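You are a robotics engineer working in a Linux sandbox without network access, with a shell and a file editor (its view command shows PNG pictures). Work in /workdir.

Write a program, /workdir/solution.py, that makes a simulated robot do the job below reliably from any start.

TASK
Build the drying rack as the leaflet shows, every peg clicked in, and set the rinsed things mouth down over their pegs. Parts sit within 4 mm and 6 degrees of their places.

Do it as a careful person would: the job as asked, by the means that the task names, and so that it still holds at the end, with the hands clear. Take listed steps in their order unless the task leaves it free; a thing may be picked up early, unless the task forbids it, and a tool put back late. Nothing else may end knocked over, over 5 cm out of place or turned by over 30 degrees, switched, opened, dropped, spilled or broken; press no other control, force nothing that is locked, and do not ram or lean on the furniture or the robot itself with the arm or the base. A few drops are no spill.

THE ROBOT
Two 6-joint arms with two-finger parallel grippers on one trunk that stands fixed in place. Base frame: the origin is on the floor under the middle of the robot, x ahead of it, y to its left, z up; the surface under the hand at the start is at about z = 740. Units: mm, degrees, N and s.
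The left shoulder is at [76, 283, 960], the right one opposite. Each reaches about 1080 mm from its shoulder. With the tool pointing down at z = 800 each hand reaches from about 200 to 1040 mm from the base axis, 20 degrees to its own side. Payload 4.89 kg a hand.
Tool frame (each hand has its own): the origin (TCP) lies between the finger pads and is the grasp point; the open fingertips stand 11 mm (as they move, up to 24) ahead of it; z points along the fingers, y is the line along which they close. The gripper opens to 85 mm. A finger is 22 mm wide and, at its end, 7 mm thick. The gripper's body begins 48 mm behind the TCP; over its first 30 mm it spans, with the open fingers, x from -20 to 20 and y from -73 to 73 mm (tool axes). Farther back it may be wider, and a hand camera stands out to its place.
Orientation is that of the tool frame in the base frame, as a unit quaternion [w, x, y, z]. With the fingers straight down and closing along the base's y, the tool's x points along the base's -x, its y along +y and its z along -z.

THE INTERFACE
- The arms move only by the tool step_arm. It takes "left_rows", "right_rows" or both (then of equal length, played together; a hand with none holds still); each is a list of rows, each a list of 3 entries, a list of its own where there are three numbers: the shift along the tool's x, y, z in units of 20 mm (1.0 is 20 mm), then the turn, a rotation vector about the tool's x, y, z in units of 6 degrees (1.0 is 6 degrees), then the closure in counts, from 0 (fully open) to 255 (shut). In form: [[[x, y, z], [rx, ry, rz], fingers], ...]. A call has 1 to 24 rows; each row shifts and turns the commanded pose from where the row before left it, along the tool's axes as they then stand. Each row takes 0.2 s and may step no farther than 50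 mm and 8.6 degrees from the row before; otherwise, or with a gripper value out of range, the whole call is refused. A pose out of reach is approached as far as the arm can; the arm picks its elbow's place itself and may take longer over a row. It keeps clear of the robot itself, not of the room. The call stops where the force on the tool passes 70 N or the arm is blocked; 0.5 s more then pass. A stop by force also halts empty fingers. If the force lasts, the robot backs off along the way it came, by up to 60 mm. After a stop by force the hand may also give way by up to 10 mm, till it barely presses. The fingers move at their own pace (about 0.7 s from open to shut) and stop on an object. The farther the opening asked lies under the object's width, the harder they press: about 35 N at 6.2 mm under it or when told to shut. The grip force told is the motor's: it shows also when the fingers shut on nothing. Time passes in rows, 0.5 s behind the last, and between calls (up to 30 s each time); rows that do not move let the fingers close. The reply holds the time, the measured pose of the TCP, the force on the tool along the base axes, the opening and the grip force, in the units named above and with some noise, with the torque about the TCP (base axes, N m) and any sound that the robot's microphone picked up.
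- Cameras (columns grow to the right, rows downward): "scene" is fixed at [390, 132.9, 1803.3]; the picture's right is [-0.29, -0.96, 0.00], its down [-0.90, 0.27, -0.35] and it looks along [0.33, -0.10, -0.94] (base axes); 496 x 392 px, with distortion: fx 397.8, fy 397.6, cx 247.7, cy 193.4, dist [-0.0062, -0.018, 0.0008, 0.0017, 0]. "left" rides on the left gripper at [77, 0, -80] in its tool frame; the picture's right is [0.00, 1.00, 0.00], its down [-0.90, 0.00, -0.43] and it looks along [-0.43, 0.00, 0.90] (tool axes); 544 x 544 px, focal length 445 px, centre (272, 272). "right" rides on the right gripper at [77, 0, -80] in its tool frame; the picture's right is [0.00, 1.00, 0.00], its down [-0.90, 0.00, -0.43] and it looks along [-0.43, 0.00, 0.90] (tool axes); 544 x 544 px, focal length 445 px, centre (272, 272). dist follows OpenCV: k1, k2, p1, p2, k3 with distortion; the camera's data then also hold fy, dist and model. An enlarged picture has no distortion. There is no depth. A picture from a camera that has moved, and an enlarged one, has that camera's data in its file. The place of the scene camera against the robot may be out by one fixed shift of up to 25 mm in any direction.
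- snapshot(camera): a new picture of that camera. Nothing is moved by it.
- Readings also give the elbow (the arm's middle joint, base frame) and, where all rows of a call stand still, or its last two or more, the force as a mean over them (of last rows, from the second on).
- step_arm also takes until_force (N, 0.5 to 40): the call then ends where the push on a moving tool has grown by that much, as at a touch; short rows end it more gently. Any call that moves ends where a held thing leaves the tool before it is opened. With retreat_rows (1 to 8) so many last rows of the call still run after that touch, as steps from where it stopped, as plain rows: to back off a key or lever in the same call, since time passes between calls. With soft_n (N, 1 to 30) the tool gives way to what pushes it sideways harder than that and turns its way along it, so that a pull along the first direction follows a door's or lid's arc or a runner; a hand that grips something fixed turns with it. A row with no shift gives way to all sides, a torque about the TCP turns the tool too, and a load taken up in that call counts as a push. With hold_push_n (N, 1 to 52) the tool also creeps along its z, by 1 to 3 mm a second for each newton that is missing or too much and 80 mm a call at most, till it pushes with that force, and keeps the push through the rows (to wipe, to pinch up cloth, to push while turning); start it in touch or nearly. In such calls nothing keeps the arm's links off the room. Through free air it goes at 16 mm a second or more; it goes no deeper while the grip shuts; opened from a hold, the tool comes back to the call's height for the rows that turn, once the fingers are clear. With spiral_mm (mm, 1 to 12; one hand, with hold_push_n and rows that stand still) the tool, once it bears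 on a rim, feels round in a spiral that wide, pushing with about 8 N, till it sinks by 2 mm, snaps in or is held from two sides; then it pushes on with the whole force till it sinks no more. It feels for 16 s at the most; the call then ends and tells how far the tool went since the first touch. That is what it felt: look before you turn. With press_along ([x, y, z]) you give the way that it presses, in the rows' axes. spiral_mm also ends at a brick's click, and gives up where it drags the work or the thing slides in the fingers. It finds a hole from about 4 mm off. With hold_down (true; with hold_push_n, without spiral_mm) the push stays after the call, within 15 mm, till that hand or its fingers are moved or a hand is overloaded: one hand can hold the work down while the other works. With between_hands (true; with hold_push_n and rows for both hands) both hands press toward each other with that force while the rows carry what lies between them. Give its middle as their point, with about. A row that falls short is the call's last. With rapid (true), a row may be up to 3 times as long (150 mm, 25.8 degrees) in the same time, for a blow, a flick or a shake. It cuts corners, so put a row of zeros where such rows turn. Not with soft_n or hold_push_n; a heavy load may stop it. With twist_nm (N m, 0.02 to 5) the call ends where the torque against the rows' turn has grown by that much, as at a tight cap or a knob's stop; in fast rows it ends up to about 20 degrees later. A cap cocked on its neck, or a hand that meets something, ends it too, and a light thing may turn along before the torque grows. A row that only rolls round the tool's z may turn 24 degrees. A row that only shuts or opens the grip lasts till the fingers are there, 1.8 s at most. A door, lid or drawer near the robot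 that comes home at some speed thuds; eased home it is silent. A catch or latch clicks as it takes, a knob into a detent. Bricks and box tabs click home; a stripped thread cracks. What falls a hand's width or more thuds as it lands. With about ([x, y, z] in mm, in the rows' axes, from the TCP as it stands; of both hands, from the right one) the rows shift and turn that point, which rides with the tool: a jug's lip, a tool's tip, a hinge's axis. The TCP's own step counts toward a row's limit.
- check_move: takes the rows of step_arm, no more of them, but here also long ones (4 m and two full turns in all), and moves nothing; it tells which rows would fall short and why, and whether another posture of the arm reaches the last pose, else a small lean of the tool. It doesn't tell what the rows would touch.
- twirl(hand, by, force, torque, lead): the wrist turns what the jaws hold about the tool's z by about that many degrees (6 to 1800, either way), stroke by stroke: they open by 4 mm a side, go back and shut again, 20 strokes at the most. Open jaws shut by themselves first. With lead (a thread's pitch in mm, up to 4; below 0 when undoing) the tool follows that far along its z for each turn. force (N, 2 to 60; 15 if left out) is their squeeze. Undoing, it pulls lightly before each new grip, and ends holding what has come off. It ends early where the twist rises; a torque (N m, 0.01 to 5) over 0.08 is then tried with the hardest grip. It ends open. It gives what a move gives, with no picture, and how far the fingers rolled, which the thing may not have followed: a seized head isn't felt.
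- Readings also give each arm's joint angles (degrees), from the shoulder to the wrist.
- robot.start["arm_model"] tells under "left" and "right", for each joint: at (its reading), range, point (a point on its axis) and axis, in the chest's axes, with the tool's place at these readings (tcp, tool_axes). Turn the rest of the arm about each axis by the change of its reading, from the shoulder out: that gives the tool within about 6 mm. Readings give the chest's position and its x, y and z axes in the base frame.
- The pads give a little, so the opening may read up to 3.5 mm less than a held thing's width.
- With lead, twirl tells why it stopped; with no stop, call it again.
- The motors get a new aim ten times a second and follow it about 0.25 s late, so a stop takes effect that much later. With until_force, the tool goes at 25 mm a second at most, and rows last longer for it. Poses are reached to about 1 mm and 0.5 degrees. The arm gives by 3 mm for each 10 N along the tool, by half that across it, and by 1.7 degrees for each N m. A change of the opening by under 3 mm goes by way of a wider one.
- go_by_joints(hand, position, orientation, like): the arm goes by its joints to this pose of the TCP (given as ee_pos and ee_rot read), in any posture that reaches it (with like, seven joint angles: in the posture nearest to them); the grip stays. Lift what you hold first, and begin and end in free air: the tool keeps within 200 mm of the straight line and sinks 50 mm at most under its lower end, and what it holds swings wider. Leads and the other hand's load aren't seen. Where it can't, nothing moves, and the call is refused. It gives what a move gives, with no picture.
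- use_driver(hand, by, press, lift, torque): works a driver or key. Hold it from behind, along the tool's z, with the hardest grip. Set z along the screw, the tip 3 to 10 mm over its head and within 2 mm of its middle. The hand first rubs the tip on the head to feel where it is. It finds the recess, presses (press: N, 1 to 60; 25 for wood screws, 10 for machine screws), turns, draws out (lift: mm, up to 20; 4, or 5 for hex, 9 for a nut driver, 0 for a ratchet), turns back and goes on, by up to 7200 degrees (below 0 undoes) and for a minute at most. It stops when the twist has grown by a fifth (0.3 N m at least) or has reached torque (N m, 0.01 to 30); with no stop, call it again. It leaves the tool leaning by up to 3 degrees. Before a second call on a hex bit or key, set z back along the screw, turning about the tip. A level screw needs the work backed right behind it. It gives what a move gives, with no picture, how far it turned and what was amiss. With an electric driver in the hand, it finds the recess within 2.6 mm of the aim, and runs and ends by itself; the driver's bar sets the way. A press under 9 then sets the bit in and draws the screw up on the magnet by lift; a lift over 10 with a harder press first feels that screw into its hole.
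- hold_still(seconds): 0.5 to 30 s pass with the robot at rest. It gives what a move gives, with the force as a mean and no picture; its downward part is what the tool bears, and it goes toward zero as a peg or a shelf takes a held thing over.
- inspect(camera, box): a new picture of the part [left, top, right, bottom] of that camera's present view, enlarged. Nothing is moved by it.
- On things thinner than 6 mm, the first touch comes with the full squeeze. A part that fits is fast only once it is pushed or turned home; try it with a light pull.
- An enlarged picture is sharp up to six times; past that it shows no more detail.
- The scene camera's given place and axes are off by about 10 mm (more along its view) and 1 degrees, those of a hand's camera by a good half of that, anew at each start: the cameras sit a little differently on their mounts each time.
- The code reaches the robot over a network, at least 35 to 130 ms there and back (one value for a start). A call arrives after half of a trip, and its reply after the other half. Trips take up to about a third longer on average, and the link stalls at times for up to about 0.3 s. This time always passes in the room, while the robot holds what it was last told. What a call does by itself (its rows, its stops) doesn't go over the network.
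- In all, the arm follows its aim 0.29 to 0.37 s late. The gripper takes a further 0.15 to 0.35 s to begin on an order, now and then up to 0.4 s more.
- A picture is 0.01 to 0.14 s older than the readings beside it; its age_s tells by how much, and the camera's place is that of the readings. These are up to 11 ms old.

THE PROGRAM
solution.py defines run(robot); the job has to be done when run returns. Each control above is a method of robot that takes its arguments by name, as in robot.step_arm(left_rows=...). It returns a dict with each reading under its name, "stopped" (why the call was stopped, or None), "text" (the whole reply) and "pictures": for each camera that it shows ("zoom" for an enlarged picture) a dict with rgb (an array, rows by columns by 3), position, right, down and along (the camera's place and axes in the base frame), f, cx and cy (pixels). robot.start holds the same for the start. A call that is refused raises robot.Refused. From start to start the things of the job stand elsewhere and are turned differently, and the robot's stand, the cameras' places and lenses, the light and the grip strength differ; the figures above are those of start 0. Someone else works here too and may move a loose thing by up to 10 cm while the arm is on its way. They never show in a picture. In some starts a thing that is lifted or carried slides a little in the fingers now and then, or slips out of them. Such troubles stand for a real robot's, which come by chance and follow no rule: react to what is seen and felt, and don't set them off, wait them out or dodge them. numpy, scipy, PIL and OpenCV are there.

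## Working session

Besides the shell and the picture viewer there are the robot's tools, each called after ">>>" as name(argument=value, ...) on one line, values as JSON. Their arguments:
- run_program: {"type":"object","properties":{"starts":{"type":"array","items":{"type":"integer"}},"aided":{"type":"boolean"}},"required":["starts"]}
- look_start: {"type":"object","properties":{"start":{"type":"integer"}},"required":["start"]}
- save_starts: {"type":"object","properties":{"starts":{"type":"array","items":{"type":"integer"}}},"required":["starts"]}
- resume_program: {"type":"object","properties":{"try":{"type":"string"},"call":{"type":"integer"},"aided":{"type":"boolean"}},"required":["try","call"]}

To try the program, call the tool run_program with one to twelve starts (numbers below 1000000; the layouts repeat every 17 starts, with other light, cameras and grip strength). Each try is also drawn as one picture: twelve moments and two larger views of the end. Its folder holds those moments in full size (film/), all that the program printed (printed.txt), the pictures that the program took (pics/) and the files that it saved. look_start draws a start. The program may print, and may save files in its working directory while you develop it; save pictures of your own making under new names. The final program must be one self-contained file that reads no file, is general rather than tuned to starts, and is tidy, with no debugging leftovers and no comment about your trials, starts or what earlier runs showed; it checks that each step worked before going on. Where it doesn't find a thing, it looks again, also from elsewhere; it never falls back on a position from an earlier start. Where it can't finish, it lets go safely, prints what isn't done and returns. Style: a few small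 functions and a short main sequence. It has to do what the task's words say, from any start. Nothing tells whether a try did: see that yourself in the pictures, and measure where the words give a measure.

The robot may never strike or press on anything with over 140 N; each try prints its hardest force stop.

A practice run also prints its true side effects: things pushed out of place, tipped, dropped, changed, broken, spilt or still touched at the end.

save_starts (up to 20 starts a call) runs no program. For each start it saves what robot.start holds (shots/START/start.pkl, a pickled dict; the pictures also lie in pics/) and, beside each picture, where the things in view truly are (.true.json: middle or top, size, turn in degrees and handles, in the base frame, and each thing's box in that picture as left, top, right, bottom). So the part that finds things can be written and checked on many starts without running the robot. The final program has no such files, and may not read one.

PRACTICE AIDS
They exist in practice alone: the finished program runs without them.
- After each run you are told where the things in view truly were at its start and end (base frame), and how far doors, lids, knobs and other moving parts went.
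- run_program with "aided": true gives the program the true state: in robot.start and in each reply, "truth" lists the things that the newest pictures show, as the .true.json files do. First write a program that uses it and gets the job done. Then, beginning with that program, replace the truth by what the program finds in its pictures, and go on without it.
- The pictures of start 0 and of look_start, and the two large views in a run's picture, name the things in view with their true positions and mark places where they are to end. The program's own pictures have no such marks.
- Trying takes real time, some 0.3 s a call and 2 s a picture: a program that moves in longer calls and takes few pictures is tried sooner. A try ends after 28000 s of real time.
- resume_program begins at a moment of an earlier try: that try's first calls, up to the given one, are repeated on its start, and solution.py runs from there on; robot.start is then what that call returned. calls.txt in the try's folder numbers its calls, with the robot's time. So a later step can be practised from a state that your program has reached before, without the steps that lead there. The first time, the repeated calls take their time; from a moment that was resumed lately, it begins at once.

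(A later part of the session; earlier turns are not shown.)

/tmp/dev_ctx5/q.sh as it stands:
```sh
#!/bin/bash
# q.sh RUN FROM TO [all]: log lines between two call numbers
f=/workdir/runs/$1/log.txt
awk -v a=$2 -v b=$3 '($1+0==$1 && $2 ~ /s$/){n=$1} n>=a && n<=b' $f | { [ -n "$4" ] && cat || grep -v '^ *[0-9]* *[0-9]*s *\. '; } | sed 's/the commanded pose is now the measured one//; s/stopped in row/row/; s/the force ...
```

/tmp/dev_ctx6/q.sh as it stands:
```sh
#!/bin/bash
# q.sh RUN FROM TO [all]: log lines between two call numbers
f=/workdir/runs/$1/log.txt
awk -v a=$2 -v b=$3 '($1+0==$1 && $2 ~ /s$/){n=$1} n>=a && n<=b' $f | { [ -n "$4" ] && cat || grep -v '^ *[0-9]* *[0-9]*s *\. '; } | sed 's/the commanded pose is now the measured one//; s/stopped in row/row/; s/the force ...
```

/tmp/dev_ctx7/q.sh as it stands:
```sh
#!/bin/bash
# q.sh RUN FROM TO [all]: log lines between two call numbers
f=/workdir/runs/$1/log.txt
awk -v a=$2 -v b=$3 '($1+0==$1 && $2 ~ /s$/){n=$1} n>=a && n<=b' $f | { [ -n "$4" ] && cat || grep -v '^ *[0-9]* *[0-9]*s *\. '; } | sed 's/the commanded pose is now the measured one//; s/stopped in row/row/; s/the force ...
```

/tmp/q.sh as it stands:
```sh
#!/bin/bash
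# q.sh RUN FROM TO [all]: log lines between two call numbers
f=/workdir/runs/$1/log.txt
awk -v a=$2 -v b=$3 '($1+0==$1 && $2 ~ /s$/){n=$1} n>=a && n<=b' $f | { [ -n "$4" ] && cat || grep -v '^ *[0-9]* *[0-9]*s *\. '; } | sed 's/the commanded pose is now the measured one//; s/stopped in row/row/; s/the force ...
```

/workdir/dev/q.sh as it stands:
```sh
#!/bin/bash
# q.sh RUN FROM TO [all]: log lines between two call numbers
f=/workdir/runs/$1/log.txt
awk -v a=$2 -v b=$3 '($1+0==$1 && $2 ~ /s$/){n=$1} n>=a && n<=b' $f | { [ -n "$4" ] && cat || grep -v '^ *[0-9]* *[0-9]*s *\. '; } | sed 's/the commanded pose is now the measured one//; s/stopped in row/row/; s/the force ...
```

>>> run_program(starts=[78,79,80,82,83,84], aided=true)

```text
start 78: the program ran to its end; ended at 2731 s after 1437 calls; force stops 0; side effects: none; picture: runs/033_start78/film.png
truly, at the start (base frame, mm): drip tray middle [615.0, -88.0, 748.0], turned -90.0 degrees; peg deck middle [540.0, 278.0, 765.0], turned -21.0 degrees; rinsed bottle middle [821.0, -372.0, 780.0], turned -140.0 degrees; rinsed bottle middle [722.0, -409.0, 784.0], turned -94.0 degrees; rinsed bottle middle [517.0, -557.0, 780.0], turned 8.0 degrees; rinsed bottle middle [839.0, -446.0, 780.0], turned -155.0 degrees; measuring cup middle [636.0, -321.0, 765.0], turned -97.0 degrees; yellow funnel middle [395.0, -200.0, 768.0], turned -97.0 degrees; lens pot middle [478.0, -88.0, 758.0], turned 62.0 degrees; tall peg middle [817.0, 311.0, 771.0], turned 16.0 degrees; tall peg middle [784.0, 400.0, 771.0], turned 60.0 degrees; tall peg middle [489.0, 87.0, 771.0], turned 157.0 degrees; tall peg middle [789.0, 210.0, 771.0], turned -12.0 degrees; short peg middle [844.0, 228.0, 756.0], turned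 -130.0 degrees; short peg middle [572.0, 95.0, 756.0], turned -144.0 degrees; short peg middle [766.0, 320.0, 751.0], turned -176.0 degrees
truly, at the end (base frame, mm): drip tray middle [614.0, -88.0, 748.0], turned -90.0 degrees; peg deck middle [612.0, -88.0, 763.0], turned -90.0 degrees; rinsed bottle middle [655.0, -119.0, 804.0], turned -30.0 degrees; rinsed bottle middle [656.0, -58.0, 804.0], turned -61.0 degrees; rinsed bottle middle [657.0, 1.0, 804.0], turned -145.0 degrees; rinsed bottle middle [654.0, -178.0, 804.0], turned 6.0 degrees; measuring cup middle [644.0, -436.0, 761.0], turned -131.0 degrees; yellow funnel middle [395.0, -200.0, 768.0], turned -97.0 degrees; lens pot middle [478.0, -88.0, 758.0], turned 62.0 degrees; tall peg middle [656.0, -178.0, 783.0], turned -24.0 degrees; tall peg middle [656.0, -58.0, 783.0], turned 20.0 degrees; tall peg middle [656.0, 1.0, 783.0], turned 159.0 degrees; tall peg middle [656.0, -118.0, 783.0], turned -35.0 degrees; short peg middle [572.0, -88.0, 768.0], turned -120.0 degrees; short peg middle [572.0, -8.0, 768.0], turned -153.0 degrees; short peg middle [572.0, -168.0, 768.0], turned 21.0 degrees
Trouble: injected drop.
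Trouble: the fingers did not close on the thing.
Trouble: the fingers did not close on the thing.
Trouble: the fingers did not close on the thing.
Trouble: the fingers did not close on the thing.
Trouble: injected drop.
Trouble: the cup is not where it was seen.
Trouble: the cup is not where it was seen.
Trouble: no loose cup shows.
Trouble: the cup is not where it was seen.
Gave up: the cup is not where it was seen. Not done: cup, funnel, pot.

start 79: the program ran to its end; ended at 3661 s after 1788 calls; force stops 0; side effects: none; picture: runs/033_start79/film.png
truly, at the start (base frame, mm): drip tray middle [715.0, -38.0, 748.0], turned -90.0 degrees; peg deck middle [674.0, 322.0, 767.0], turned 93.0 degrees; rinsed bottle middle [590.0, -106.0, 780.0], turned -19.0 degrees; rinsed bottle middle [971.0, -351.0, 780.0], turned -131.0 degrees; rinsed bottle middle [787.0, -519.0, 780.0], turned -23.0 degrees; rinsed bottle middle [496.0, -453.0, 780.0], turned 133.0 degrees; measuring cup middle [561.0, -264.0, 761.0], turned 15.0 degrees; yellow funnel middle [582.0, 2.0, 768.0], turned -147.0 degrees; lens pot middle [846.0, -331.0, 762.0], turned -59.0 degrees; tall peg middle [946.0, 216.0, 771.0], turned -60.0 degrees; tall peg middle [837.0, 447.0, 749.0], turned 174.0 degrees; tall peg middle [914.0, 274.0, 749.0], turned 73.0 degrees; tall peg middle [828.0, -120.0, 771.0], turned 125.0 degrees; short peg middle [947.0, 313.0, 756.0], turned 1.0 degrees; short peg middle [891.0, 213.0, 756.0], turned -162.0 degrees; short peg middle [910.0, 400.0, 756.0], turned -154.0 degrees
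truly, at the end (base frame, mm): drip tray middle [716.0, -38.0, 748.0], turned -90.0 degrees; peg deck middle [716.0, -40.0, 763.0], turned -90.0 degrees; rinsed bottle middle [759.0, 50.0, 804.0], turned -75.0 degrees; rinsed bottle middle [761.0, -71.0, 804.0], turned 171.0 degrees; rinsed bottle middle [760.0, -11.0, 804.0], turned -137.0 degrees; rinsed bottle middle [760.0, -130.0, 804.0], turned -19.0 degrees; measuring cup middle [183.0, -95.0, 63.0], turned -5.0 degrees; yellow funnel middle [571.0, 7.0, 768.0], turned -146.0 degrees; lens pot middle [846.0, -331.0, 762.0], turned -59.0 degrees; tall peg middle [760.0, -10.0, 783.0], turned -10.0 degrees; tall peg middle [760.0, -70.0, 783.0], turned -150.0 degrees; tall peg middle [761.0, -129.0, 783.0], turned -68.0 degrees; tall peg middle [760.0, 50.0, 783.0], turned 151.0 degrees; short peg middle [676.0, -40.0, 768.0], turned 7.0 degrees; short peg middle [676.0, 40.0, 768.0], turned -172.0 degrees; short peg middle [676.0, -120.0, 768.0], turned 66.0 degrees
Trouble: injected drop.
Trouble: injected drop.
Trouble: injected drop.
Trouble: injected drop.
Trouble: no loose cup shows.
Trouble: no loose cup shows.
Trouble: no loose cup shows.
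Trouble: no loose cup shows.
Gave up: no loose cup shows. Not done: cup, funnel, pot.

start 80: the program ran to its end; ended at 2513 s after 1325 calls; force stops 0; side effects: none; picture: runs/033_start80/film.png
truly, at the start (base frame, mm): drip tray middle [665.0, -188.0, 748.0], turned -90.0 degrees; peg deck middle [551.0, 156.0, 764.0], turned 77.0 degrees; rinsed bottle middle [433.0, -376.0, 780.0], turned -167.0 degrees; rinsed bottle middle [738.0, -384.0, 784.0], turned -37.0 degrees; rinsed bottle middle [966.0, -457.0, 780.0], turned -106.0 degrees; rinsed bottle middle [741.0, -509.0, 784.0], turned -54.0 degrees; measuring cup middle [873.0, -469.0, 761.0], turned -35.0 degrees; yellow funnel middle [508.0, -325.0, 768.0], turned -2.0 degrees; lens pot middle [446.0, -464.0, 758.0], turned -102.0 degrees; tall peg middle [679.0, 44.0, 775.0], turned -176.0 degrees; tall peg middle [871.0, 60.0, 771.0], turned -73.0 degrees; tall peg middle [888.0, 138.0, 771.0], turned -45.0 degrees; tall peg middle [722.0, 278.0, 771.0], turned -55.0 degrees; short peg middle [705.0, 199.0, 760.0], turned 2.0 degrees; short peg middle [897.0, 199.0, 756.0], turned 149.0 degrees; short peg middle [579.0, 9.0, 760.0], turned -22.0 degrees
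truly, at the end (base frame, mm): drip tray middle [666.0, -188.0, 748.0], turned -90.0 degrees; peg deck middle [666.0, -190.0, 763.0], turned -90.0 degrees; rinsed bottle middle [709.0, -100.0, 804.0], turned 37.0 degrees; rinsed bottle middle [710.0, -279.0, 804.0], turned 33.0 degrees; rinsed bottle middle [711.0, -219.0, 804.0], turned -164.0 degrees; rinsed bottle middle [710.0, -159.0, 804.0], turned -107.0 degrees; measuring cup middle [626.0, -110.0, 781.0], turned -150.0 degrees; yellow funnel middle [625.0, -190.0, 788.0], turned 24.0 degrees; lens pot middle [626.0, -271.0, 778.0], turned 124.0 degrees; tall peg middle [710.0, -100.0, 783.0], turned 175.0 degrees; tall peg middle [710.0, -160.0, 783.0], turned -44.0 degrees; tall peg middle [710.0, -220.0, 783.0], turned -69.0 degrees; tall peg middle [710.0, -280.0, 783.0], turned -167.0 degrees; short peg middle [626.0, -110.0, 768.0], turned -31.0 degrees; job tray middle [685.0, -463.0, 746.0], turned -78.0 degrees
Trouble: injected drop.
Trouble: injected drop.
Trouble: injected drop.
Trouble: injected drop.
Trouble: injected drop.
Trouble: injected drop.

start 82: the program ran to its end; ended at 3641 s after 1984 calls; force stops 0; side effects: dry case on the floor; picture: runs/033_start82/film.png
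truly, at the start (base frame, mm): drip tray middle [567.0, -151.0, 748.0], turned 11.0 degrees; peg deck middle [642.0, 177.0, 763.0], turned -103.0 degrees; rinsed bottle middle [604.0, -395.0, 784.0], turned -95.0 degrees; rinsed bottle middle [728.0, -398.0, 784.0], turned -171.0 degrees; rinsed bottle middle [918.0, -392.0, 780.0], turned -12.0 degrees; rinsed bottle middle [470.0, -441.0, 780.0], turned 164.0 degrees; measuring cup middle [684.0, -319.0, 765.0], turned 17.0 degrees; yellow funnel middle [674.0, -594.0, 768.0], turned -20.0 degrees; lens pot middle [377.0, -181.0, 758.0], turned -3.0 degrees; tall peg middle [697.0, 4.0, 771.0], turned -172.0 degrees; tall peg middle [851.0, 119.0, 749.0], turned 108.0 degrees; tall peg middle [883.0, 149.0, 771.0], turned 102.0 degrees; short peg middle [872.0, 261.0, 747.0], turned 76.0 degrees; short peg middle [824.0, 234.0, 760.0], turned 128.0 degrees; short peg middle [852.0, 93.0, 747.0], turned 164.0 degrees; job tray middle [684.0, -409.0, 746.0], turned -80.0 degrees
truly, at the end (base frame, mm): drip tray middle [568.0, -151.0, 748.0], turned 11.0 degrees; peg deck middle [568.0, -153.0, 763.0], turned 11.0 degrees; rinsed bottle middle [531.0, -116.0, 804.0], turned -35.0 degrees; rinsed bottle middle [590.0, -104.0, 804.0], turned 41.0 degrees; rinsed bottle middle [648.0, -94.0, 804.0], turned -18.0 degrees; rinsed bottle middle [472.0, -127.0, 804.0], turned 47.0 degrees; measuring cup middle [496.0, -208.0, 781.0], turned -155.0 degrees; yellow funnel middle [575.0, -193.0, 788.0], turned 161.0 degrees; tall peg middle [471.0, -126.0, 783.0], turned -172.0 degrees; tall peg middle [530.0, -115.0, 783.0], turned 95.0 degrees; tall peg middle [648.0, -93.0, 783.0], turned 167.0 degrees; tall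 peg middle [589.0, -104.0, 783.0], turned -14.0 degrees; short peg middle [497.0, -207.0, 768.0], turned 88.0 degrees; short peg middle [655.0, -177.0, 768.0], turned -44.0 degrees; job tray middle [684.0, -409.0, 746.0], turned -80.0 degrees
Trouble: injected drop.
Trouble: injected drop.
Trouble: injected drop.
Trouble: injected drop.
Trouble: injected drop.
Trouble: injected drop.
Trouble: no loose pot shows.
Trouble: no loose pot shows.
Trouble: no loose pot shows.
Trouble: no loose pot shows.
Gave up: no loose pot shows. Not done: pot.

start 83: the program ran to its end; ended at 2057 s after 1141 calls; force stops 0; side effects: none; picture: runs/033_start83/film.png
truly, at the start (base frame, mm): drip tray middle [665.0, -38.0, 748.0], turned -90.0 degrees; peg deck middle [619.0, 306.0, 764.0], turned 163.0 degrees; rinsed bottle middle [619.0, -225.0, 784.0], turned 179.0 degrees; rinsed bottle middle [660.0, -462.0, 780.0], turned -53.0 degrees; rinsed bottle middle [738.0, -485.0, 780.0], turned 74.0 degrees; rinsed bottle middle [904.0, -320.0, 780.0], turned 38.0 degrees; measuring cup middle [443.0, -21.0, 761.0], turned -80.0 degrees; yellow funnel middle [727.0, -392.0, 772.0], turned 128.0 degrees; lens pot middle [538.0, 1.0, 758.0], turned 94.0 degrees; tall peg middle [878.0, 374.0, 771.0], turned 10.0 degrees; tall peg middle [774.0, 453.0, 771.0], turned -104.0 degrees; tall peg middle [835.0, 306.0, 771.0], turned -84.0 degrees; tall peg middle [771.0, 29.0, 771.0], turned 178.0 degrees; short peg middle [830.0, 236.0, 756.0], turned -8.0 degrees; short peg middle [528.0, 91.0, 756.0], turned 0.0 degrees; short peg middle [663.0, 104.0, 747.0], turned -76.0 degrees
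truly, at the end (base frame, mm): drip tray middle [666.0, -38.0, 748.0], turned -90.0 degrees; peg deck middle [667.0, -38.0, 763.0], turned -90.0 degrees; rinsed bottle middle [712.0, -129.0, 804.0], turned 16.0 degrees; rinsed bottle middle [710.0, 50.0, 804.0], turned -77.0 degrees; rinsed bottle middle [710.0, -9.0, 804.0], turned 125.0 degrees; rinsed bottle middle [710.0, -69.0, 804.0], turned -178.0 degrees; measuring cup middle [628.0, 40.0, 781.0], turned -1.0 degrees; yellow funnel middle [627.0, -39.0, 788.0], turned 158.0 degrees; lens pot middle [626.0, -120.0, 778.0], turned -103.0 degrees; tall peg middle [711.0, -69.0, 783.0], turned -30.0 degrees; tall peg middle [711.0, -128.0, 783.0], turned 1.0 degrees; tall peg middle [711.0, -9.0, 783.0], turned -103.0 degrees; tall peg middle [711.0, 51.0, 783.0], turned 177.0 degrees; short peg middle [627.0, 42.0, 768.0], turned -1.0 degrees; short peg middle [627.0, -118.0, 768.0], turned 157.0 degrees; face cloth middle [608.0, -808.0, 759.0], its own corners [[654.0, -909.0, 743.0], [661.0, -772.0, 746.0], [571.0, -680.0, 743.0], [531.0, -860.0, 744.0]], 32% lying open
Trouble: injected drop.
Trouble: injected drop.
Trouble: injected drop.
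Trouble: injected drop.
Trouble: injected drop.

start 84: the program ran to its end; ended at 1644 s after 940 calls; force stops 0; side effects: none; picture: runs/033_start84/film.png
truly, at the start (base frame, mm): drip tray middle [615.0, -88.0, 748.0], turned -90.0 degrees; peg deck middle [602.0, 291.0, 765.0], turned 59.0 degrees; rinsed bottle middle [522.0, -553.0, 780.0], turned -109.0 degrees; rinsed bottle middle [816.0, -372.0, 780.0], turned -74.0 degrees; rinsed bottle middle [558.0, -424.0, 784.0], turned -58.0 degrees; rinsed bottle middle [428.0, -284.0, 780.0], turned 161.0 degrees; measuring cup middle [452.0, -47.0, 761.0], turned -135.0 degrees; yellow funnel middle [629.0, -430.0, 772.0], turned 104.0 degrees; lens pot middle [461.0, -153.0, 758.0], turned 79.0 degrees; tall peg middle [746.0, 389.0, 771.0], turned -81.0 degrees; tall peg middle [792.0, 211.0, 771.0], turned -52.0 degrees; tall peg middle [454.0, 46.0, 771.0], turned -167.0 degrees; tall peg middle [721.0, 6.0, 771.0], turned 24.0 degrees; short peg middle [738.0, 124.0, 760.0], turned -6.0 degrees; short peg middle [524.0, 137.0, 760.0], turned 149.0 degrees; short peg middle [832.0, 271.0, 747.0], turned -90.0 degrees
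truly, at the end (base frame, mm): drip tray middle [616.0, -88.0, 748.0], turned -90.0 degrees; peg deck middle [615.0, -89.0, 763.0], turned -90.0 degrees; rinsed bottle middle [660.0, -60.0, 804.0], turned -61.0 degrees; rinsed bottle middle [658.0, -179.0, 804.0], turned -47.0 degrees; rinsed bottle middle [659.0, -119.0, 804.0], turned -102.0 degrees; rinsed bottle middle [660.0, 1.0, 804.0], turned -102.0 degrees; measuring cup middle [574.0, -8.0, 781.0], turned 27.0 degrees; yellow funnel middle [574.0, -89.0, 788.0], turned 134.0 degrees; lens pot middle [573.0, -169.0, 778.0], turned 90.0 degrees; tall peg middle [659.0, -120.0, 783.0], turned -121.0 degrees; tall peg middle [659.0, -179.0, 783.0], turned -81.0 degrees; tall peg middle [660.0, 1.0, 783.0], turned -157.0 degrees; tall peg middle [659.0, -60.0, 783.0], turned 25.0 degrees; short peg middle [576.0, -9.0, 768.0], turned 138.0 degrees; job tray middle [635.0, -363.0, 746.0], turned -78.0 degrees; face cloth middle [558.0, -858.0, 759.0], its own corners [[604.0, -958.0, 743.0], [611.0, -822.0, 746.0], [521.0, -730.0, 743.0], [482.0, -910.0, 744.0]], 32% lying open
Trouble: injected drop.
Trouble: injected drop.
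Trouble: injected drop.
```

```bash
cd /workdir; grep -n "!!\|INJECTED" runs/033_start78/log.txt | cut -c1-200; python3 dev/drops.py 033
```

```text
227: 177   317s  INJECTED DROP tall peg [789.6 210.8 831.8] grips False
490: 351   631s    !! take the fingers did not close on the thing
491: 351   631s   !! pick the fingers did not close on the thing
561: 415   755s    !! take the fingers did not close on the thing
562: 415   755s   !! pick the fingers did not close on the thing
631: 479   879s    !! take the fingers did not close on the thing
632: 479   879s   !! pick the fingers did not close on the thing
701: 542  1002s    !! take the fingers did not close on the thing
702: 542  1002s   !! pick the fingers did not close on the thing
1268: 918  1705s   INJECTED DROP cup [ 603.1 -219.3  971.3] grips False
1269: 918  1705s   !! hand_over injected drop
1308: 975  1804s    !! examine the cup is not where it was seen
1326: 984  1826s   !! examine the cup is not where it was seen
1361:1038  1923s    !! examine the cup is not where it was seen
1482:1164  2172s   !! examine the cup is not where it was seen
1735:1436  2724s   !! examine the cup is not where it was seen
1736:1436  2724s  !! persist the cup is not where it was seen
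033_start78 177 inj tall peg take +11s [789.6 210.8 831.8] -> ['[788.8 209.7 771.3] tilt 0 0.84'] surveys 1 wrong 0
033_start78 918 inj cup hand_over +18s [ 603.1 -219.3  971.3] -> [] surveys 4 wrong 5
033_start79 298 inj short peg set_on_rack +15s [769.6 136.  908.4] -> ['[947.4 313.1 756.3] tilt 0 0.91'] surveys 1 wrong 0
033_start79 470 inj bottle set_on_rack +27s [ 623.   -37.3 1000.9] -> ['[ 589.7 -107.1  779.8] tilt 180 1.07'] surveys 1 wrong 0
033_start79 714 inj bottle put_down +17s [481.1 -57.  895.8] -> ['[477.6 -76.9 757.4] tilt 91 1.08'] surveys 1 wrong 0
033_start79 870 inj cup set_on_rack +27s [622.3 -21.8 961.3] -> [] surveys 4 wrong 7
033_start80 159 inj tall peg set_on_rack +17s [711.  -12.4 933.5] -> ['[871.   60.3 771.6] tilt 0 0.87'] surveys 1 wrong 1
033_start80 263 inj tall peg set_on_rack +13s [885.1 139.  899.8] -> ['[889.1 137.6 771.8] tilt 0 0.86'] surveys 1 wrong 0
033_start80 545 inj bottle hand_over +18s [ 647.2 -253.6  966.3] -> ['[ 668.8 -238.7  777.4] tilt 91 0.95', '[ 741.  -508.8  783.6] tilt 180 1.10'] surveys 1 wrong 1
033_start80 832 inj cup hand_over +28s [ 577.3 -189.8  989.6] -> ['[ 357.9 -320.6  756.8] tilt 97 0.77'] surveys 1 wrong 4
033_start80 1087 inj funnel set_on_rack +17s [ 624.2 -192.3  945.9] -> ['[ 625.9 -187.3  787.6] tilt 0 0.90'] surveys 1 wrong 0
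033_start80 1185 inj pot hand_over +22s [446.5 150.4 976.9] -> ['[473.2 120.  758.8] tilt 180 1.07'] surveys 1 wrong 0
033_start82 125 inj tall peg set_on_rack +13s [695.7   3.2 826.4] -> ['[696.    3.7 771.4] tilt 0 0.74'] surveys 1 wrong 0
033_start82 258 inj tall peg set_on_rack +19s [607.4 -89.4 939.1] -> ['[594.1 -12.5 749.8] tilt 96 0.98'] surveys 1 wrong 0
033_start82 373 inj tall peg put_down +18s [615.6 105.9 895.4] -> ['[585.5 111.6 753.6] tilt 95 1.02'] surveys 1 wrong 0
033_start82 893 inj cup set_on_rack +14s [ 683.8 -316.3  818.8] -> ['[ 683.8 -317.5  764.9] tilt 180 0.84'] surveys 1 wrong 0
033_start82 1012 inj funnel set_on_rack +17s [ 592.8 -263.9  944.7] -> ['[ 613.  -281.5  754.3] tilt 110 0.89'] surveys 1 wrong 0
033_start82 1149 inj pot set_on_rack +30s [592.8 -13.9 973. ] -> [] surveys 4 wrong 0
033_start83 159 inj tall peg set_on_rack +16s [761.  355.3 927.4] -> ['[835.4 306.2 771. ] tilt 0 0.83'] surveys 1 wrong 0
033_start83 356 inj short peg set_on_rack +17s [685.2  38.2 912.2] -> ['[712.4  81.1 776.6] tilt 0 0.76'] surveys 1 wrong 0
033_start83 537 inj bottle set_on_rack +27s [592.4 -13.  989.5] -> ['[ 660.5 -461.7  779.4] tilt 180 1.21'] surveys 1 wrong 0
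033_start83 830 inj cup set_on_rack +11s [442.1 -21.6 816.6] -> ['[441.8 -20.4 760.9] tilt 180 1.08'] surveys 1 wrong 0
033_start83 1002 inj pot set_on_rack +27s [571.4  42.3 984.3] -> ['[485.2 229.6 756.9] tilt 90 1.04'] surveys 1 wrong 0
033_start84 583 inj cup hand_over +19s [514.  -92.9 966.7] -> ['[ 451.9 -266.1  760.7] tilt 180 1.23'] surveys 1 wrong 0
033_start84 698 inj funnel hand_over +10s [ 629.1 -430.1  828.8] -> ['[ 628.5 -430.5  772.7] tilt 0 0.86'] surveys 1 wrong 0
033_start84 797 inj pot hand_over +18s [520.5   1.9 957.8] -> ['[356.9 163.  756.5] tilt 90 1.07'] surveys 1 wrong 0
```

```bash
cd /workdir; W=220 dev/q.sh 033_start78 335 356 all | head -50; echo ...;  W=200 dev/q.sh 033_start78 395 420 | head -40;  echo ...; W=200 dev/q.sh 033_start78 530 620 | grep -v rated | head -70
```

```text
 335   596s      . left 1 {} [573.  -89.4 789.7] F [ 0.5 -0.4  0.1] gap 30.4
 336   597s      . left 2 {} [572.2 -88.5 794. ] F [ 0.6  0.2 -0.4] gap 30.4
 337   598s      . left 3 {} [572.3 -87.9 862.4] F [ 1.3  0.1 -0.5] gap 30.4
 337   598s  verify 
 338   600s     . left 7 {} [ 523.3 -104.7  891.6] F [-0.4  0.9 -0.5] gap 85.0
 340   605s     . left 17 {} [609.  -54.8 893.6] F [ 0.1  0.1 -0.6] gap 85.0
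 342   605s   follow_deck 
 342   605s    = deck [611.8 -89.2 760. ] yaw -90.1 tilt 0.0 | true [613.0, -89.0, 763.0] -90.0 0 cpu 0.1
 342   605s      rated 0.79 short peg [572.2 -89.4 768.3] tilt 0 err [-0.8 -0.4  0.3] ttilt 1
 342   605s      misfit 0.13 [ 0.4 -0.2  0.3] 0.0
 342   605s   = short peg [571.8 -89.2 768. ] tilt 0 err [-1.2 -0.2  0. ] ttilt 1 cpu 0.7
 342   605s persist install ('short peg', 6)
 342   605s  examine short peg [765.4 319.6 752.9]
 343   609s     . left 12 {} [747.4 333.8 884. ] F [-0.2  0.4  0.1] gap 85.0
 345   613s     . left 18 {} [762.2 296.9 885.9] F [-0.3  0.   0.7] gap 85.0
 346   613s      rated 0.99 short peg [765.7 319.9 751.9] tilt 94 err [-0.3 -0.1  0.9] ttilt 95
 346   613s   = short peg [765.7 319.9 751.9] tilt 94 err [-0.3 -0.1  0.9] ttilt 95 rated 0.99 cpu 1.2
 346   613s  plan 
 346   613s   = left w-95 at [760.7 321.  774.1] tilt 30 gap 42 cost 28 -> None cpu 6.0
 346   613s  pick 
 347   625s     . left 18 {} [721.7 330.2 842.5] F [0.3 0.5 0.7] gap 41.8
 348   625s      rated 1.32 short peg [765.5 320.2 753.2] tilt 94 err [-0.5  0.2  2.2] ttilt 95
 348   625s   take short peg [765.7 320.  751.8] tilt 94 err [-0.3  0.   0.8] ttilt 95
 349   629s      . left 2 {'until_force': 8} [755.8 323.8 782.9] F [-1.7  0.7  4.3] gap 41.8
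 350   630s      > left {'until_force': 5} [757.  323.6 782.7] F [ 1.1 -0.5  1.8] gap 41.8 | row 1 (left hand): touch; the commanded pose now lies on the row's line, as far along as the tool got
 351   631s      . left 1 {} [755.7 323.2 784.4] F [ 0.4 -2.2  5.7] gap 21.8
 351   631s    !! take the fingers did not close on the thing
 351   631s   !! pick the fingers did not close on the thing
 351   631s  free_hands 
 351   631s   let_go 
 352   633s      . left 1 {} [755.6 323.1 784.4] F [0.  0.1 1.1] gap 35.9
 353   634s      . left 2 {} [749.8 323.2 792.1] F [0.7 0.  0.1] gap 35.9
 354   636s      . left 3 {} [714.8 331.1 851.5] F [ 0.  -0.5  0.3] gap 35.9
 355   641s     . left 24 {} [517.5 477.  999.5] F [ 0.3 -0.3 -0.4] gap 85.2
 356   644s     . left 11 {} [ 432.2  541.1 1049. ] F [-0.6 -0.2 -0.3] gap 85.2
 356   644s  survey 
...
 405   696s      rated 0.65 short peg [771.  327.6 752.6] tilt 88 err [ 0.  -0.4  1.6] ttilt 95
 405   696s      rated 0.78 funnel [ 394.  -199.3  766.7] tilt 0 err [-1.   0.7 -1.3] ttilt 0
 405   696s      rated 0.78 pot [477.4 -87.5 760.4] tilt 0 err [-0.6  0.5  2.4] ttilt 0
 405   696s      rated 0.64 bottle [ 721.4 -408.2  783.5] tilt 180 err [-0.6  0.8 -0.5] ttilt 0
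 405   696s      rated 0.57 bottle [ 821.  -371.6  779.2] tilt 180 err [-0.   0.4 -0.8] ttilt 0
 405   696s      rated 0.54 bottle [ 516.6 -556.4  778.3] tilt 180 err [-0.4  0.6 -1.7] ttilt 0
 405   696s      rated 0.49 bottle [ 838.4 -445.8  778.8] tilt 180 err [-0.6  0.2 -1.2] ttilt 0
 405   696s      rated 0.78 cup [ 636.3 -320.7  764.5] tilt 180 no truth
 405   696s      rated 0.35 cup [664.1 527.5 758.3] tilt 180 no truth
 405   696s   = deck [612.  -88.7 760. ] yaw -90.0 tilt 0.0 | true [613.0, -89.0, 763.0] -90.0 0
        short peg [771.  327.6 752.6] tilt 88
        funnel [ 394.  -199.3  766.7] tilt 0
        pot [477.4 -87.5 760.4] tilt 0
        bottle [ 721.4 -408.2  783.5] tilt 180
        bottle [ 821.  -371.6  779.2] tilt 180
        bottle [ 516.6 -556.4  778.3] tilt 180
        bottle [ 838.4 -445.8  778.8] tilt 180
        cup [ 636.3 -320.7  764.5] tilt 180
        fix [639.1 252.5 740. ] -99
        fix [ 633.7 -362.1  740. ] 99
        fix [771.4 -56.5 740. ] -95 cpu 37.3
 405   696s  examine short peg [771.  327.6 752.6]
 409   734s      rated 0.97 short peg [770.7 327.6 751.6] tilt 94 err [-0.3 -0.4  0.6] ttilt 95
 409   734s   = short peg [770.7 327.6 751.6] tilt 94 err [-0.3 -0.4  0.6] ttilt 95 rated 0.97 cpu 0.8
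 409   734s  plan 
 409   734s   = left w-101 at [771.6 325.7 773.8] tilt 20 gap 50 cost 24 -> None cpu 4.1
 409   734s  pick 
 412   749s      rated 1.31 short peg [770.8 327.9 753.2] tilt 93 err [-0.2 -0.1  2.2] ttilt 95
 412   749s   take short peg [770.7 327.8 752. ] tilt 93 err [-0.3 -0.2  1. ] ttilt 95
 414   753s      > left {'until_force': 5} [769.4 326.5 782.8] F [ 1.1 -1.5  1.5] gap 50.3 | row 1 (left hand): touch; the commanded pose now lies on the row's line, as far along as the tool got
 415   755s    !! take the fingers did not close on the thing
 415   755s   !! pick the fingers did not close on the thing
 415   755s  free_hands 
 415   755s   let_go 
 420   768s  survey 
...
 533   944s   = deck [612.1 -88.8 760. ] yaw -90.0 tilt 0.0 | true [613.0, -89.0, 763.0] -90.0 0
        short peg [783.3 351.9 753.2] tilt 92
        funnel [ 393.9 -199.2  766.8] tilt 0
        pot [477.3 -87.7 760.5] tilt 0
        bottle [ 721.5 -408.1  783.5] tilt 180
        bottle [ 516.7 -556.1  778.8] tilt 180
        bottle [ 838.6 -445.7  778.9] tilt 180
        bottle [ 821.5 -371.9  778.2] tilt 180
        cup [ 636.1 -320.7  765. ] tilt 180
        fix [655.8 270.1 740. ] -96
        fix [ 633.7 -362.2  740. ] 99
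        fix [771.5 -56.8 740. ] -95 cpu 40.4
 533   944s  examine short peg [783.3 351.9 753.2]
 537   983s  plan 
 537   983s   = left w-91 at [778.6 352.7 774.1] tilt 30 gap 50 cost 28 -> None cpu 6.3
 537   983s  pick 
 539   995s   take short peg [783.7 352.2 751.8] tilt 95 err [-0.3  0.2  0.8] ttilt 95
 541  1000s      > left {'until_force': 5} [775.7 353.7 781.6] F [ 1.2 -0.2  1.9] gap 50.3 | row 1 (left hand): touch; the commanded pose now lies on the row's line, as far along as the tool got
 542  1002s    !! take the fingers did not close on the thing
 542  1002s   !! pick the fingers did not close on the thing
 542  1002s  free_hands 
 542  1002s   let_go 
 547  1015s  survey 
 596  1067s   = deck [612.1 -88.7 760. ] yaw -90.0 tilt 0.0 | true [613.0, -89.0, 763.0] -90.0 0
        short peg [788.1 364.6 752.7] tilt 88
        funnel [ 394.4 -199.1  765.9] tilt 0
        pot [477.  -87.6 758.3] tilt 180
        bottle [ 721.4 -408.   783.2] tilt 180
        bottle [ 516.5 -555.9  779.2] tilt 180
        bottle [ 821.4 -371.7  778.2] tilt 180
        bottle [ 838.8 -445.9  778.4] tilt 180
        cup [ 636.1 -320.6  765.1] tilt 180
        fix [662.5 279.5 740. ] -94
        fix [ 633.7 -362.   740. ] 99
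        fix [771.4 -56.5 740. ] -95 cpu 48.0
 596  1067s  examine short peg [788.1 364.6 752.7]
 600  1106s  plan 
 600  1106s   = left w-102 at [791.1 362.5 774.7] tilt 15 gap 50 cost 26 -> None cpu 5.6
 600  1106s  pick 
 603  1122s   take short peg [788.5 364.8 751.7] tilt 94 err [-0.5 -0.2  0.7] ttilt 95
 609  1131s    = left held [-8.9 -0.  22.1] ax [ 0.  57.3 -0. ] short peg [788.3 364.6 751.7] tilt 94 err [ 3.3 -0.4  0.7] ttilt 94 gap 32.0 cpu 0.0
 610  1132s  put_down 
 616  1147s     > left {'until_force': 2.5} [422.5 108.6 768.3] F [-0.5 -0.3 -0.2] gap 32.0 | row 1 (left hand): touch; the commanded pose now lies on the row's line, as far along as the tool got
 616  1147s   let_go 
 619  1151s  examine short peg [420.6  99.7 746.3]
```

```bash
cd /workdir; W=200 dev/q.sh 033_start78 918 1170 | head -130
```

```text
 918  1705s   INJECTED DROP cup [ 603.1 -219.3  971.3] grips False
 918  1705s   !! hand_over injected drop
 918  1705s  free_hands 
 918  1705s   let_go 
 922  1714s  survey 
 971  1766s      rated 0.77 funnel [ 393.9 -199.3  766.8] tilt 0 err [-1.1  0.7 -1.2] ttilt 0
 971  1766s      rated 0.79 pot [477.3 -87.6 760.2] tilt 0 err [-0.7  0.4  2.2] ttilt 0
 971  1766s      rated 0.19 cup [660.7  65.5 756.7] tilt 180 no truth
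 971  1766s   examine cup [660.7  65.5 756.7]
 975  1804s    !! examine the cup is not where it was seen
 975  1804s   rummage [ 646. -432.  762.]
 980  1816s       rated 0.56 cup [ 643.2 -435.2  761.3] tilt 97 err [-0.8  0.8  0.3] ttilt 83
 980  1816s    = [] cpu 2.8
 980  1816s   = deck [611. -88. 760.] yaw -89.8 tilt 0.0 | true [612.0, -88.0, 763.0] -90.0 0
        funnel [ 393.9 -199.3  766.8] tilt 0
        pot [477.3 -87.6 760.2] tilt 0
        cup [ 643.2 -435.2  761.3] tilt 97
        fix [661.1 279.3 740. ] -94
        fix [ 629.5 -362.5  740. ] 99
        fix [771.3 -56.7 740. ] -95 cpu 37.0
 980  1816s  examine cup [ 643.2 -435.2  761.3]
 984  1826s      rated 0.54 cup [ 643.5 -435.4  760.5] tilt 97 err [-0.5  0.6 -0.5] ttilt 83
 984  1826s   !! examine the cup is not where it was seen
 984  1826s  free_hands 
 985  1832s  survey 
1034  1884s      rated 0.78 funnel [ 394.  -199.2  766.7] tilt 0 err [-1.   0.8 -1.3] ttilt 0
1034  1884s      rated 0.81 pot [477.3 -87.7 760.4] tilt 0 err [-0.7  0.3  2.4] ttilt 0
1034  1884s      rated 0.23 cup [647.4 526.3 758.5] tilt 176 no truth
1034  1884s   examine cup [647.4 526.3 758.5]
1038  1923s    !! examine the cup is not where it was seen
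1038  1923s   rummage [ 642. -436.  762.]
1043  1934s       rated 0.55 cup [ 643.2 -435.3  761.2] tilt 97 err [-0.8  0.7  0.2] ttilt 83
1043  1934s    = ['cup'] cpu 3.1
1043  1934s   rummage [574.9  -6.  780. ]
1048  1950s    = ['cup'] cpu 3.1
1048  1950s   rummage [646.9  -5.9 780. ]
1052  1962s    = ['cup'] cpu 3.6
1052  1962s   rummage [575.1 -88.  780. ]
1058  1982s       rated 0.46 cup [621.7 -88.6 779.7] tilt 67 err [-22.3 347.4  18.7] ttilt 83
1058  1982s       rated 0.43 cup [613.7 -89.8 783.7] tilt 75 err [-30.3 346.2  22.7] ttilt 83
1058  1982s       rated 0.42 cup [617.9 -88.3 774.5] tilt 82 err [-26.1 347.7  13.5] ttilt 83
1058  1982s       rated 0.42 cup [620.  -98.2 784.6] tilt 112 err [-24.  337.8  23.6] ttilt 83
1058  1982s       rated 0.41 cup [610.7 -89.5 772.3] tilt 120 err [-33.3 346.5  11.3] ttilt 83
1058  1982s       rated 0.38 cup [620.9 -89.1 785.5] tilt 70 err [-23.1 346.9  24.5] ttilt 83
1058  1982s       rated 0.38 cup [614.1 -89.7 780.3] tilt 102 err [-29.9 346.3  19.3] ttilt 83
1058  1982s    = ['cup'] cpu 3.3
1058  1982s   rummage [647.1 -87.9 780. ]
1062  1991s       rated 0.40 cup [624.2 -90.7 788.4] tilt 64 err [-19.8 345.3  27.4] ttilt 83
1062  1991s       rated 0.40 cup [624.2 -90.6 788.5] tilt 64 err [-19.8 345.4  27.5] ttilt 83
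1062  1991s       rated 0.40 cup [624.2 -90.6 788.4] tilt 64 err [-19.8 345.4  27.4] ttilt 83
1062  1991s       rated 0.38 cup [623.8 -87.7 778.3] tilt 111 err [-20.2 348.3  17.3] ttilt 83
1062  1991s       rated 0.33 cup [630.3 -82.1 768.2] tilt 111 err [-13.7 353.9   7.2] ttilt 83
1062  1991s       rated 0.29 cup [628.9 -86.1 767.8] tilt 97 err [-15.1 349.9   6.8] ttilt 83
1062  1991s       rated 0.27 cup [638.7 -84.9 776.6] tilt 79 err [ -5.3 351.1  15.6] ttilt 83
1062  1991s    = ['cup'] cpu 4.0
1062  1991s   rummage [ 575.2 -170.   780. ]
1066  2002s       rated 0.32 cup [ 559.7 -221.   768.1] tilt 78 err [-84.3 215.    7.1] ttilt 83
1066  2002s       rated 0.26 cup [ 561.8 -218.2  776.2] tilt 101 err [-82.2 217.8  15.2] ttilt 83
1066  2002s    = ['cup'] cpu 3.0
1066  2002s   rummage [ 647.2 -169.9  780. ]
1070  2014s       rated 0.27 cup [ 609.8 -211.7  777.6] tilt 125 err [-34.2 224.3  16.6] ttilt 83
1070  2014s       rated 0.25 cup [ 600.4 -213.9  776.7] tilt 58 err [-43.6 222.1  15.7] ttilt 83
1070  2014s    = ['cup'] cpu 3.3
1070  2014s   rummage [702. 576. 758.]
1076  2032s    = ['cup'] cpu 2.9
1076  2032s   rummage [ 622. -684.  758.]
1081  2045s    = ['cup'] cpu 2.9
1081  2045s   rummage [ 542. -684.  758.]
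1085  2054s    = ['cup'] cpu 2.5
1085  2054s   rummage [ 454. -684.  758.]
1089  2063s    = ['cup'] cpu 3.2
1148  2137s     > left {} [ 806.6    7.4 1062.1] F [-0.7 -0.1 -0.5] gap 85.4 | left hand out of reach, approached as far as the arm can: row 4 (row 4: joint 3 at its end (1 is at the shoulder); short 
1155  2142s   rummage [ 642. -436.  762.]
1160  2162s       rated 0.56 cup [ 643.4 -435.2  761.2] tilt 97 err [-0.6  0.8  0.2] ttilt 83
1160  2162s    = [] cpu 3.4
1160  2162s   = deck [611.1 -87.9 760. ] yaw -89.9 tilt 0.0 | true [612.0, -88.0, 763.0] -90.0 0
        funnel [ 394.  -199.2  766.7] tilt 0
        pot [477.3 -87.7 760.4] tilt 0
        cup [ 643.4 -435.2  761.2] tilt 97
        fix [661.  279.3 740. ] -94
        fix [ 629.5 -362.7  740. ] 99
        fix [771.3 -56.6 740. ] -95 cpu 84.9
1160  2162s  examine cup [ 643.4 -435.2  761.2]
1164  2172s   !! examine the cup is not where it was seen
1164  2172s  free_hands 
1165  2178s  survey 
```

```bash
cd /workdir; ls runs/033_start78/pics | sed -n '1,400p' | awk -F_ '$1>=340 && $1<=420' | head -20; cat dev/off.py | head -60; W=200 dev/q.sh 033_start78 0 130 | grep -A22 "= deck.*|" | tail -30
```

```text
"offline helpers"
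import sys,json,pickle,glob,os,types,cv2,numpy as np
sys.path.insert(0,'/workdir/dev')
from mont import mont
np.set_printoptions(precision=2,suppress=True,linewidth=170)
def source():
    return ''.join(open(f).read() for f in sorted(glob.glob('/workdir/dev/p[0-9].py')))
exec(compile(source(),'sol','exec'))
class FakeRobot:
    def __init__(s,start): s.start=start
def start_views(s):
    d=pickle.load(open(f'/workdir/shots/{s}/start.pkl','rb')); r=FakeRobot(d)
    arms={h:Arm(r,h) for h in('left','right')}
    return arms,{h:View(d['pictures'][h],arms[h]) for h in arms}
def truth0(s):
    T={}
    for c in ['scene','left','right']:
        for t in json.load(open(f'/workdir/shots/{s}/pics/000_{c}.true.json'))['things']: T[(t['name'],tuple(t['centre']))]=t
    return list(T.values())
def yaw(R): return np.degrees(np.arctan2(R[1,0],R[0,0]))
class FakeArm:
    def __init__(s,v,base):
        s.name=v['hand']; s.lens=v['lens']; s.balance=v['balance']; s.reply=v['reply']
    read=Arm.read; pose=Arm.pose
def load(path,fix=True):
    "views of a collection run; with fix, each with its hand's final lens"
    d=pickle.load(open(path+'/data.pkl','rb')); out=[]
    last={}
    for v in d['views']: last[v['hand']]=(v['lens'],v['balance'])
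    LENS=pickle.load(open('/workdir/dev/lens.pkl','rb')); n=int(path.split('start')[1])
    for h in last:
        if (n,h) in LENS and os.path.basename(path)[:3] in('011','012','013'): last[h]=(LENS[n,h],last[h][1])
    for v in d['views']:
        a=FakeArm(v,None)
        if fix: a.lens,a.balance=last[v['hand']]
        w=View(v['pic'],a); w.tag=v['tag']; w.truth=v['truth']; w.hand=v['hand']; w.raw=v['pic']['rgb']; out.append(w)
    return d['start'],out
def bgr(v): return np.ascontiguousarray(np.clip(v.rgb,0,255).astype(np.uint8)[...,::-1])
RUNS={int(p.split('start')[1]):p for p in sorted(glob.glob('/workdir/runs/01[123]_*'))}
RUNS[24]='/workdir/runs/012_start24'
def all_truth(V,st=None):
    "latest truth of the survey and close views"
    T={}
    for v in V:
        if v.tag in('survey','calR') or isinstance(v.tag,tuple):
            for t in v.truth or []: T[(t['name'],)+tuple(np.round(np.array(t['centre'][:2])/8))]=t
    out=[]
    for t in T.values():
        if not any(o['name']==t['name'] and gap_xy(o['centre'],t['centre'])<6 for o in out): out.append(t)
    return out
KN={'tall peg':TALL_PEG,'short peg':SHORT_PEG,'yellow funnel':FUNNEL,'lens pot':POT,'measuring cup':CUP,'rinsed bottle':BOTTLE}
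def things_truth(s,V):
    T=[]
    for t in all_truth(V)+truth0(s)+truth0(s%17):
        if t['name'] in KN and not any(o['name']==t['name'] and gap_xy(o['centre'],t['centre'])<6 for o in T): T.append(t)
    return T
def draw(v,shape,pose,im=None,k=1,col=(0,0,255)):
    im=bgr(v) if im is None else im
    eye=(v.pose[0]-pose[0])@pose[1]
    o,sp=shape.outline(eye[None]); o=o[0].T; o=o[abs(o[:,3:6]).sum(1)>0]
        short peg [570.4  95.3 756. ] tilt 0
        short peg [842.7 228.2 754.9] tilt 0
        short peg [765.3 319.5 752.9] tilt 96
        funnel [ 394.1 -199.4  765.7] tilt 0
        pot [477.4 -87.6 759.7] tilt 0
        bottle [ 721.1 -408.3  783.8] tilt 180
        bottle [ 516.3 -556.1  778.9] tilt 180
        bottle [ 838.3 -445.7  779. ] tilt 180
        bottle [ 821.1 -372.1  778.4] tilt 180
        cup [ 635.9 -320.8  764.9] tilt 180
        fix [632.7 247.1 740. ] -100
        fix [ 633.6 -362.2  740. ] 99
        fix [771.3 -56.7 740. ] -95 cpu 63.8
 106   152s persist install ('tall peg', 0)
 106   152s  examine tall peg [487.7  87.2 771.4]
 110   192s      rated 0.74 tall peg [487.4  87.1 771.4] tilt 0 err [-1.6  0.1  0.4] ttilt 0
 110   192s   = tall peg [487.4  87.1 771.4] tilt 0 err [-1.6  0.1  0.4] ttilt 0 rated 0.74 cpu 1.2
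 110   192s  plan 
--
 122   215s    = deck [612.2 -87.2 760. ] yaw -90.2 tilt 0.0 | true [613.0, -88.0, 763.0] -90.0 0 cpu 0.2
 122   215s   check_hold 
 123   215s       rated 0.44 tall peg [655.5   4.  910.1] tilt 2 err [-1.5  1.   3.1] ttilt 0
 123   215s       rated 0.44 tall peg [655.5   4.  910.1] tilt 2 err [-1.5  1.   3.1] ttilt 0
 123   215s       rated 0.44 tall peg [655.5   4.  910.2] tilt 2 err [-1.5  1.   3.2] ttilt 0
 123   215s       rated 0.44 tall peg [655.5   4.  910.1] tilt 2 err [-1.5  1.   3.1] ttilt 0
 123   215s    = left held [-0.2 -0.  30.4] ax [ -0.   -0.  -57.3] tall peg [655.4   3.7 910.1] tilt 0 err [-1.6  0.7  3.1] ttilt 0 gap 12.4 cpu 0.2
 126   219s   press_peg seat [656.3   2.8 813.4]
 127   222s      > left {'hold_push_n': 16} [656.3   2.8 815.9] F [-0.5  2.6 15.5] gap 12.4 | heard: snap
 127   222s   let_go 
 130   226s  verify 
```

```bash
cd /workdir; sed -n 60,120p dev/off.py; ls runs/033_start78/; ls runs/033_start78/pics | wc -l; ls runs/033_start78/pics | sed -n '240,270p'; cat dev/mont.py
```

```text
    o,sp=shape.outline(eye[None]); o=o[0].T; o=o[abs(o[:,3:6]).sum(1)>0]
    for q in v.pixels(place((pose[0],pose[1]@np.reshape(sp,(3,3))),o[:,:3])): cv2.circle(im,tuple(((q+.5)*k*8-4).round().astype(int).clip(-9999,99999).tolist()),10,col,-1,cv2.LINE_AA,3)
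    return im
def crop(v,shape,pose,h=45,n=380,gamma=.7):
    k=3 if v.f<600 else 1
    im=cv2.resize((255*(bgr(v)/255.)**gamma).astype(np.uint8),None,fx=k,fy=k,interpolation=cv2.INTER_CUBIC); draw(v,shape,pose,im,k)
    u=v.pixels(pose[0])*k; h=h*v.scale(pose[0])*k
    return cv2.warpAffine(im,np.array([[2*h/n,0,u[0]-h],[0,2*h/n,u[1]-h]]),(n,n),flags=cv2.WARP_INVERSE_MAP|cv2.INTER_LINEAR)
def seeing(views,p): return [v for v in views if np.all(abs(v.pixels(np.array(p))-272)<262)]
def fixtures_truth(s,V):
    T=all_truth(V)+truth0(s)+truth0(s%17)+truth0(s%17+17)
    for v in V: T+=v.truth or []
    out={}
    for t in T:
        if t['name'] not in KN and 'size' in t: out.setdefault(t['name'],t)
    return out
def rect(v,P,z,hx,hy,r=.4,g=.6):
    u,w=np.meshgrid(np.arange(-hx,hx,r),np.arange(hy,-hy,-r))
    q=v.pixels(place(P,np.dstack([u,w,0*u+z-P[0][2]]))).astype(np.float32)
    im=cv2.remap((255*(bgr(v)/255.)**g).astype(np.uint8),q[...,0],q[...,1],cv2.INTER_CUBIC)
    for a in range(-150,151,10):
        cv2.line(im,(int((a+hx)/r),0),(int((a+hx)/r),20 if a%50==0 else 8),(0,0,255)); cv2.line(im,(0,int((hy-a)/r)),(20 if a%50==0 else 8,int((hy-a)/r)),(0,0,255))
    return im
def bench_of(s):
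    b=Bench(FakeRobot(pickle.load(open(f'/workdir/shots/{s}/start.pkl','rb'))))
    b.deck,fx,th=pickle.load(open(f'/tmp/bench{s}.pkl','rb')); b.fixtures=dict(zip((BAR_TRAY,PLAIN_TRAY,LEAFLET),fx)); b.loose=[Thing(KN[n],p) for n,p in th]
    return b
KK={k.name:k for k in KN.values()}
def loadlog(run,tags=None,ns=None):
    "views of a logged run, by call number"
    path=glob.glob(f'/workdir/runs/{run}*')[0] if '_start' not in run else f'/workdir/runs/{run}'
    d=pickle.load(open(path+'/log.pkl','rb')); files=[f for f in sorted(glob.glob(path+'/pics/*.png'),key=lambda f:int(os.path.basename(f).split('_')[0])) if not os.path.basename(f).startswith('000')]
    files=files[len(files)-len(d['views']):]; out={}
    for v,f in zip(d['views'],files):
        if tags and v['tag'] not in tags or ns and v['n'] not in ns: continue
        a=types.SimpleNamespace(lens=v['lens'],balance=v['balance'])
        w=View({**v['pic'],'rgb':cv2.imread(f)[...,::-1]},a); w.__dict__.update(n=v['n'],tag=v['tag'],truth=v['truth'],hand=v['hand'],tool=v['pose'],held=v['held'],file=f); out[v['n']]=w
    return out,d['states']
def bench_from(state):
    b=Bench(FakeRobot({**pickle.load(open('/workdir/shots/0/start.pkl','rb')),**state['start']}))
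    b.deck,b.deck_home=state['deck'],state['home']; b.fixtures={k:p for k,p in zip((BAR_TRAY,PLAIN_TRAY,LEAFLET),state['fix']) if p}
    b.loose=[Thing(KK[n],p) for n,p in state['loose']]; b.done=[(KK[n],h) for n,h in state['done']]
    return b
def dataset(key):
    "key: 17..33 (old collection) or '1','2'.. (run 021). Returns survey views, bench with fixtures, truth"
    if isinstance(key,str):
        V,S=loadlog(f'021_start{key}',tags=('survey',)); V=list(V.values()); b=bench_from(S[max(S)]); s=int(key)
        so=[k for k in RUNS if k%17==s%17][0]; T=pickle.load(open(f'/tmp/truth{so}.pkl','rb'))
    else:
        _,V=load(RUNS[key]); T=things_truth(key,V); pickle.dump(T,open(f'/tmp/truth{key}.pkl','wb')); V=[v for v in V if v.tag=='survey']
        b=Bench(FakeRobot(pickle.load(open('/workdir/shots/0/start.pkl','rb'))))
        b.deck=pickle.load(open(f'/tmp/bench{key}.pkl','rb'))[0] if os.path.exists(f'/tmp/bench{key}.pkl') else (np.array([600,-80,760.]),turn(Z,-90))
    f=f'/tmp/fix{key!r}.pkl'
    if not os.path.exists(f):
        dark = dark_spots(V, grid((400, -600), (950, 600), 10))
        bar = locate(BAR_TRAY, V, dark, range(0, 360, 5))
        pickle.dump([bar, locate(PLAIN_TRAY, V, dark[np.linalg.norm(dark - bar[0][:2], axis=1) > 230], range(0, 180, 5)), locate(LEAFLET, V, grid((600, -500), (1050, 500), 12), range(-114, -65, 4))],open(f,'wb'))
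    b.fixtures=dict(zip((BAR_TRAY,PLAIN_TRAY,LEAFLET),pickle.load(open(f,'rb'))))
    return V,b,T
def close_sets():
    out=[]
calls.txt
film
film.png
log.pkl
log.txt
pics
printed.txt
solution.py
1096
1178_right.png
117_left.json
117_left.png
1180_right.json
1180_right.png
1182_right.json
1182_right.png
1184_right.json
1184_right.png
1187_left.json
1187_left.png
1189_left.json
1189_left.png
1191_left.json
1191_left.png
1193_left.json
1193_left.png
1195_left.json
1195_left.png
1197_left.json
1197_left.png
1199_left.json
1199_left.png
119_left.json
119_left.png
1201_left.json
1201_left.png
1203_left.json
1203_left.png
1206_left.json
1206_left.png
import sys,cv2,numpy as np,glob
def mont(files,cols=3,size=500,out='/workdir/v/a.png',label=True):
    rows=(len(files)+cols-1)//cols
    c=np.zeros((rows*size,cols*size,3),np.uint8)
    for i,f in enumerate(files):
        im=cv2.imread(f) if isinstance(f,str) else f
        k=size/max(im.shape[:2]); im=cv2.resize(im,(int(im.shape[1]*k),int(im.shape[0]*k)),interpolation=cv2.INTER_AREA if k<1 else cv2.INTER_CUBIC)
        if label and isinstance(f,str): cv2.putText(im,f.split('/')[-1][:-4],(3,14),0,0.5,(0,255,255),1)
        c[(i//cols)*size:(i//cols)*size+im.shape[0],(i%cols)*size:(i%cols)*size+im.shape[1]]=im
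    cv2.imwrite(out,c)
if __name__=='__main__':
    mont(sys.argv[3:],int(sys.argv[1]),int(sys.argv[2]))
```

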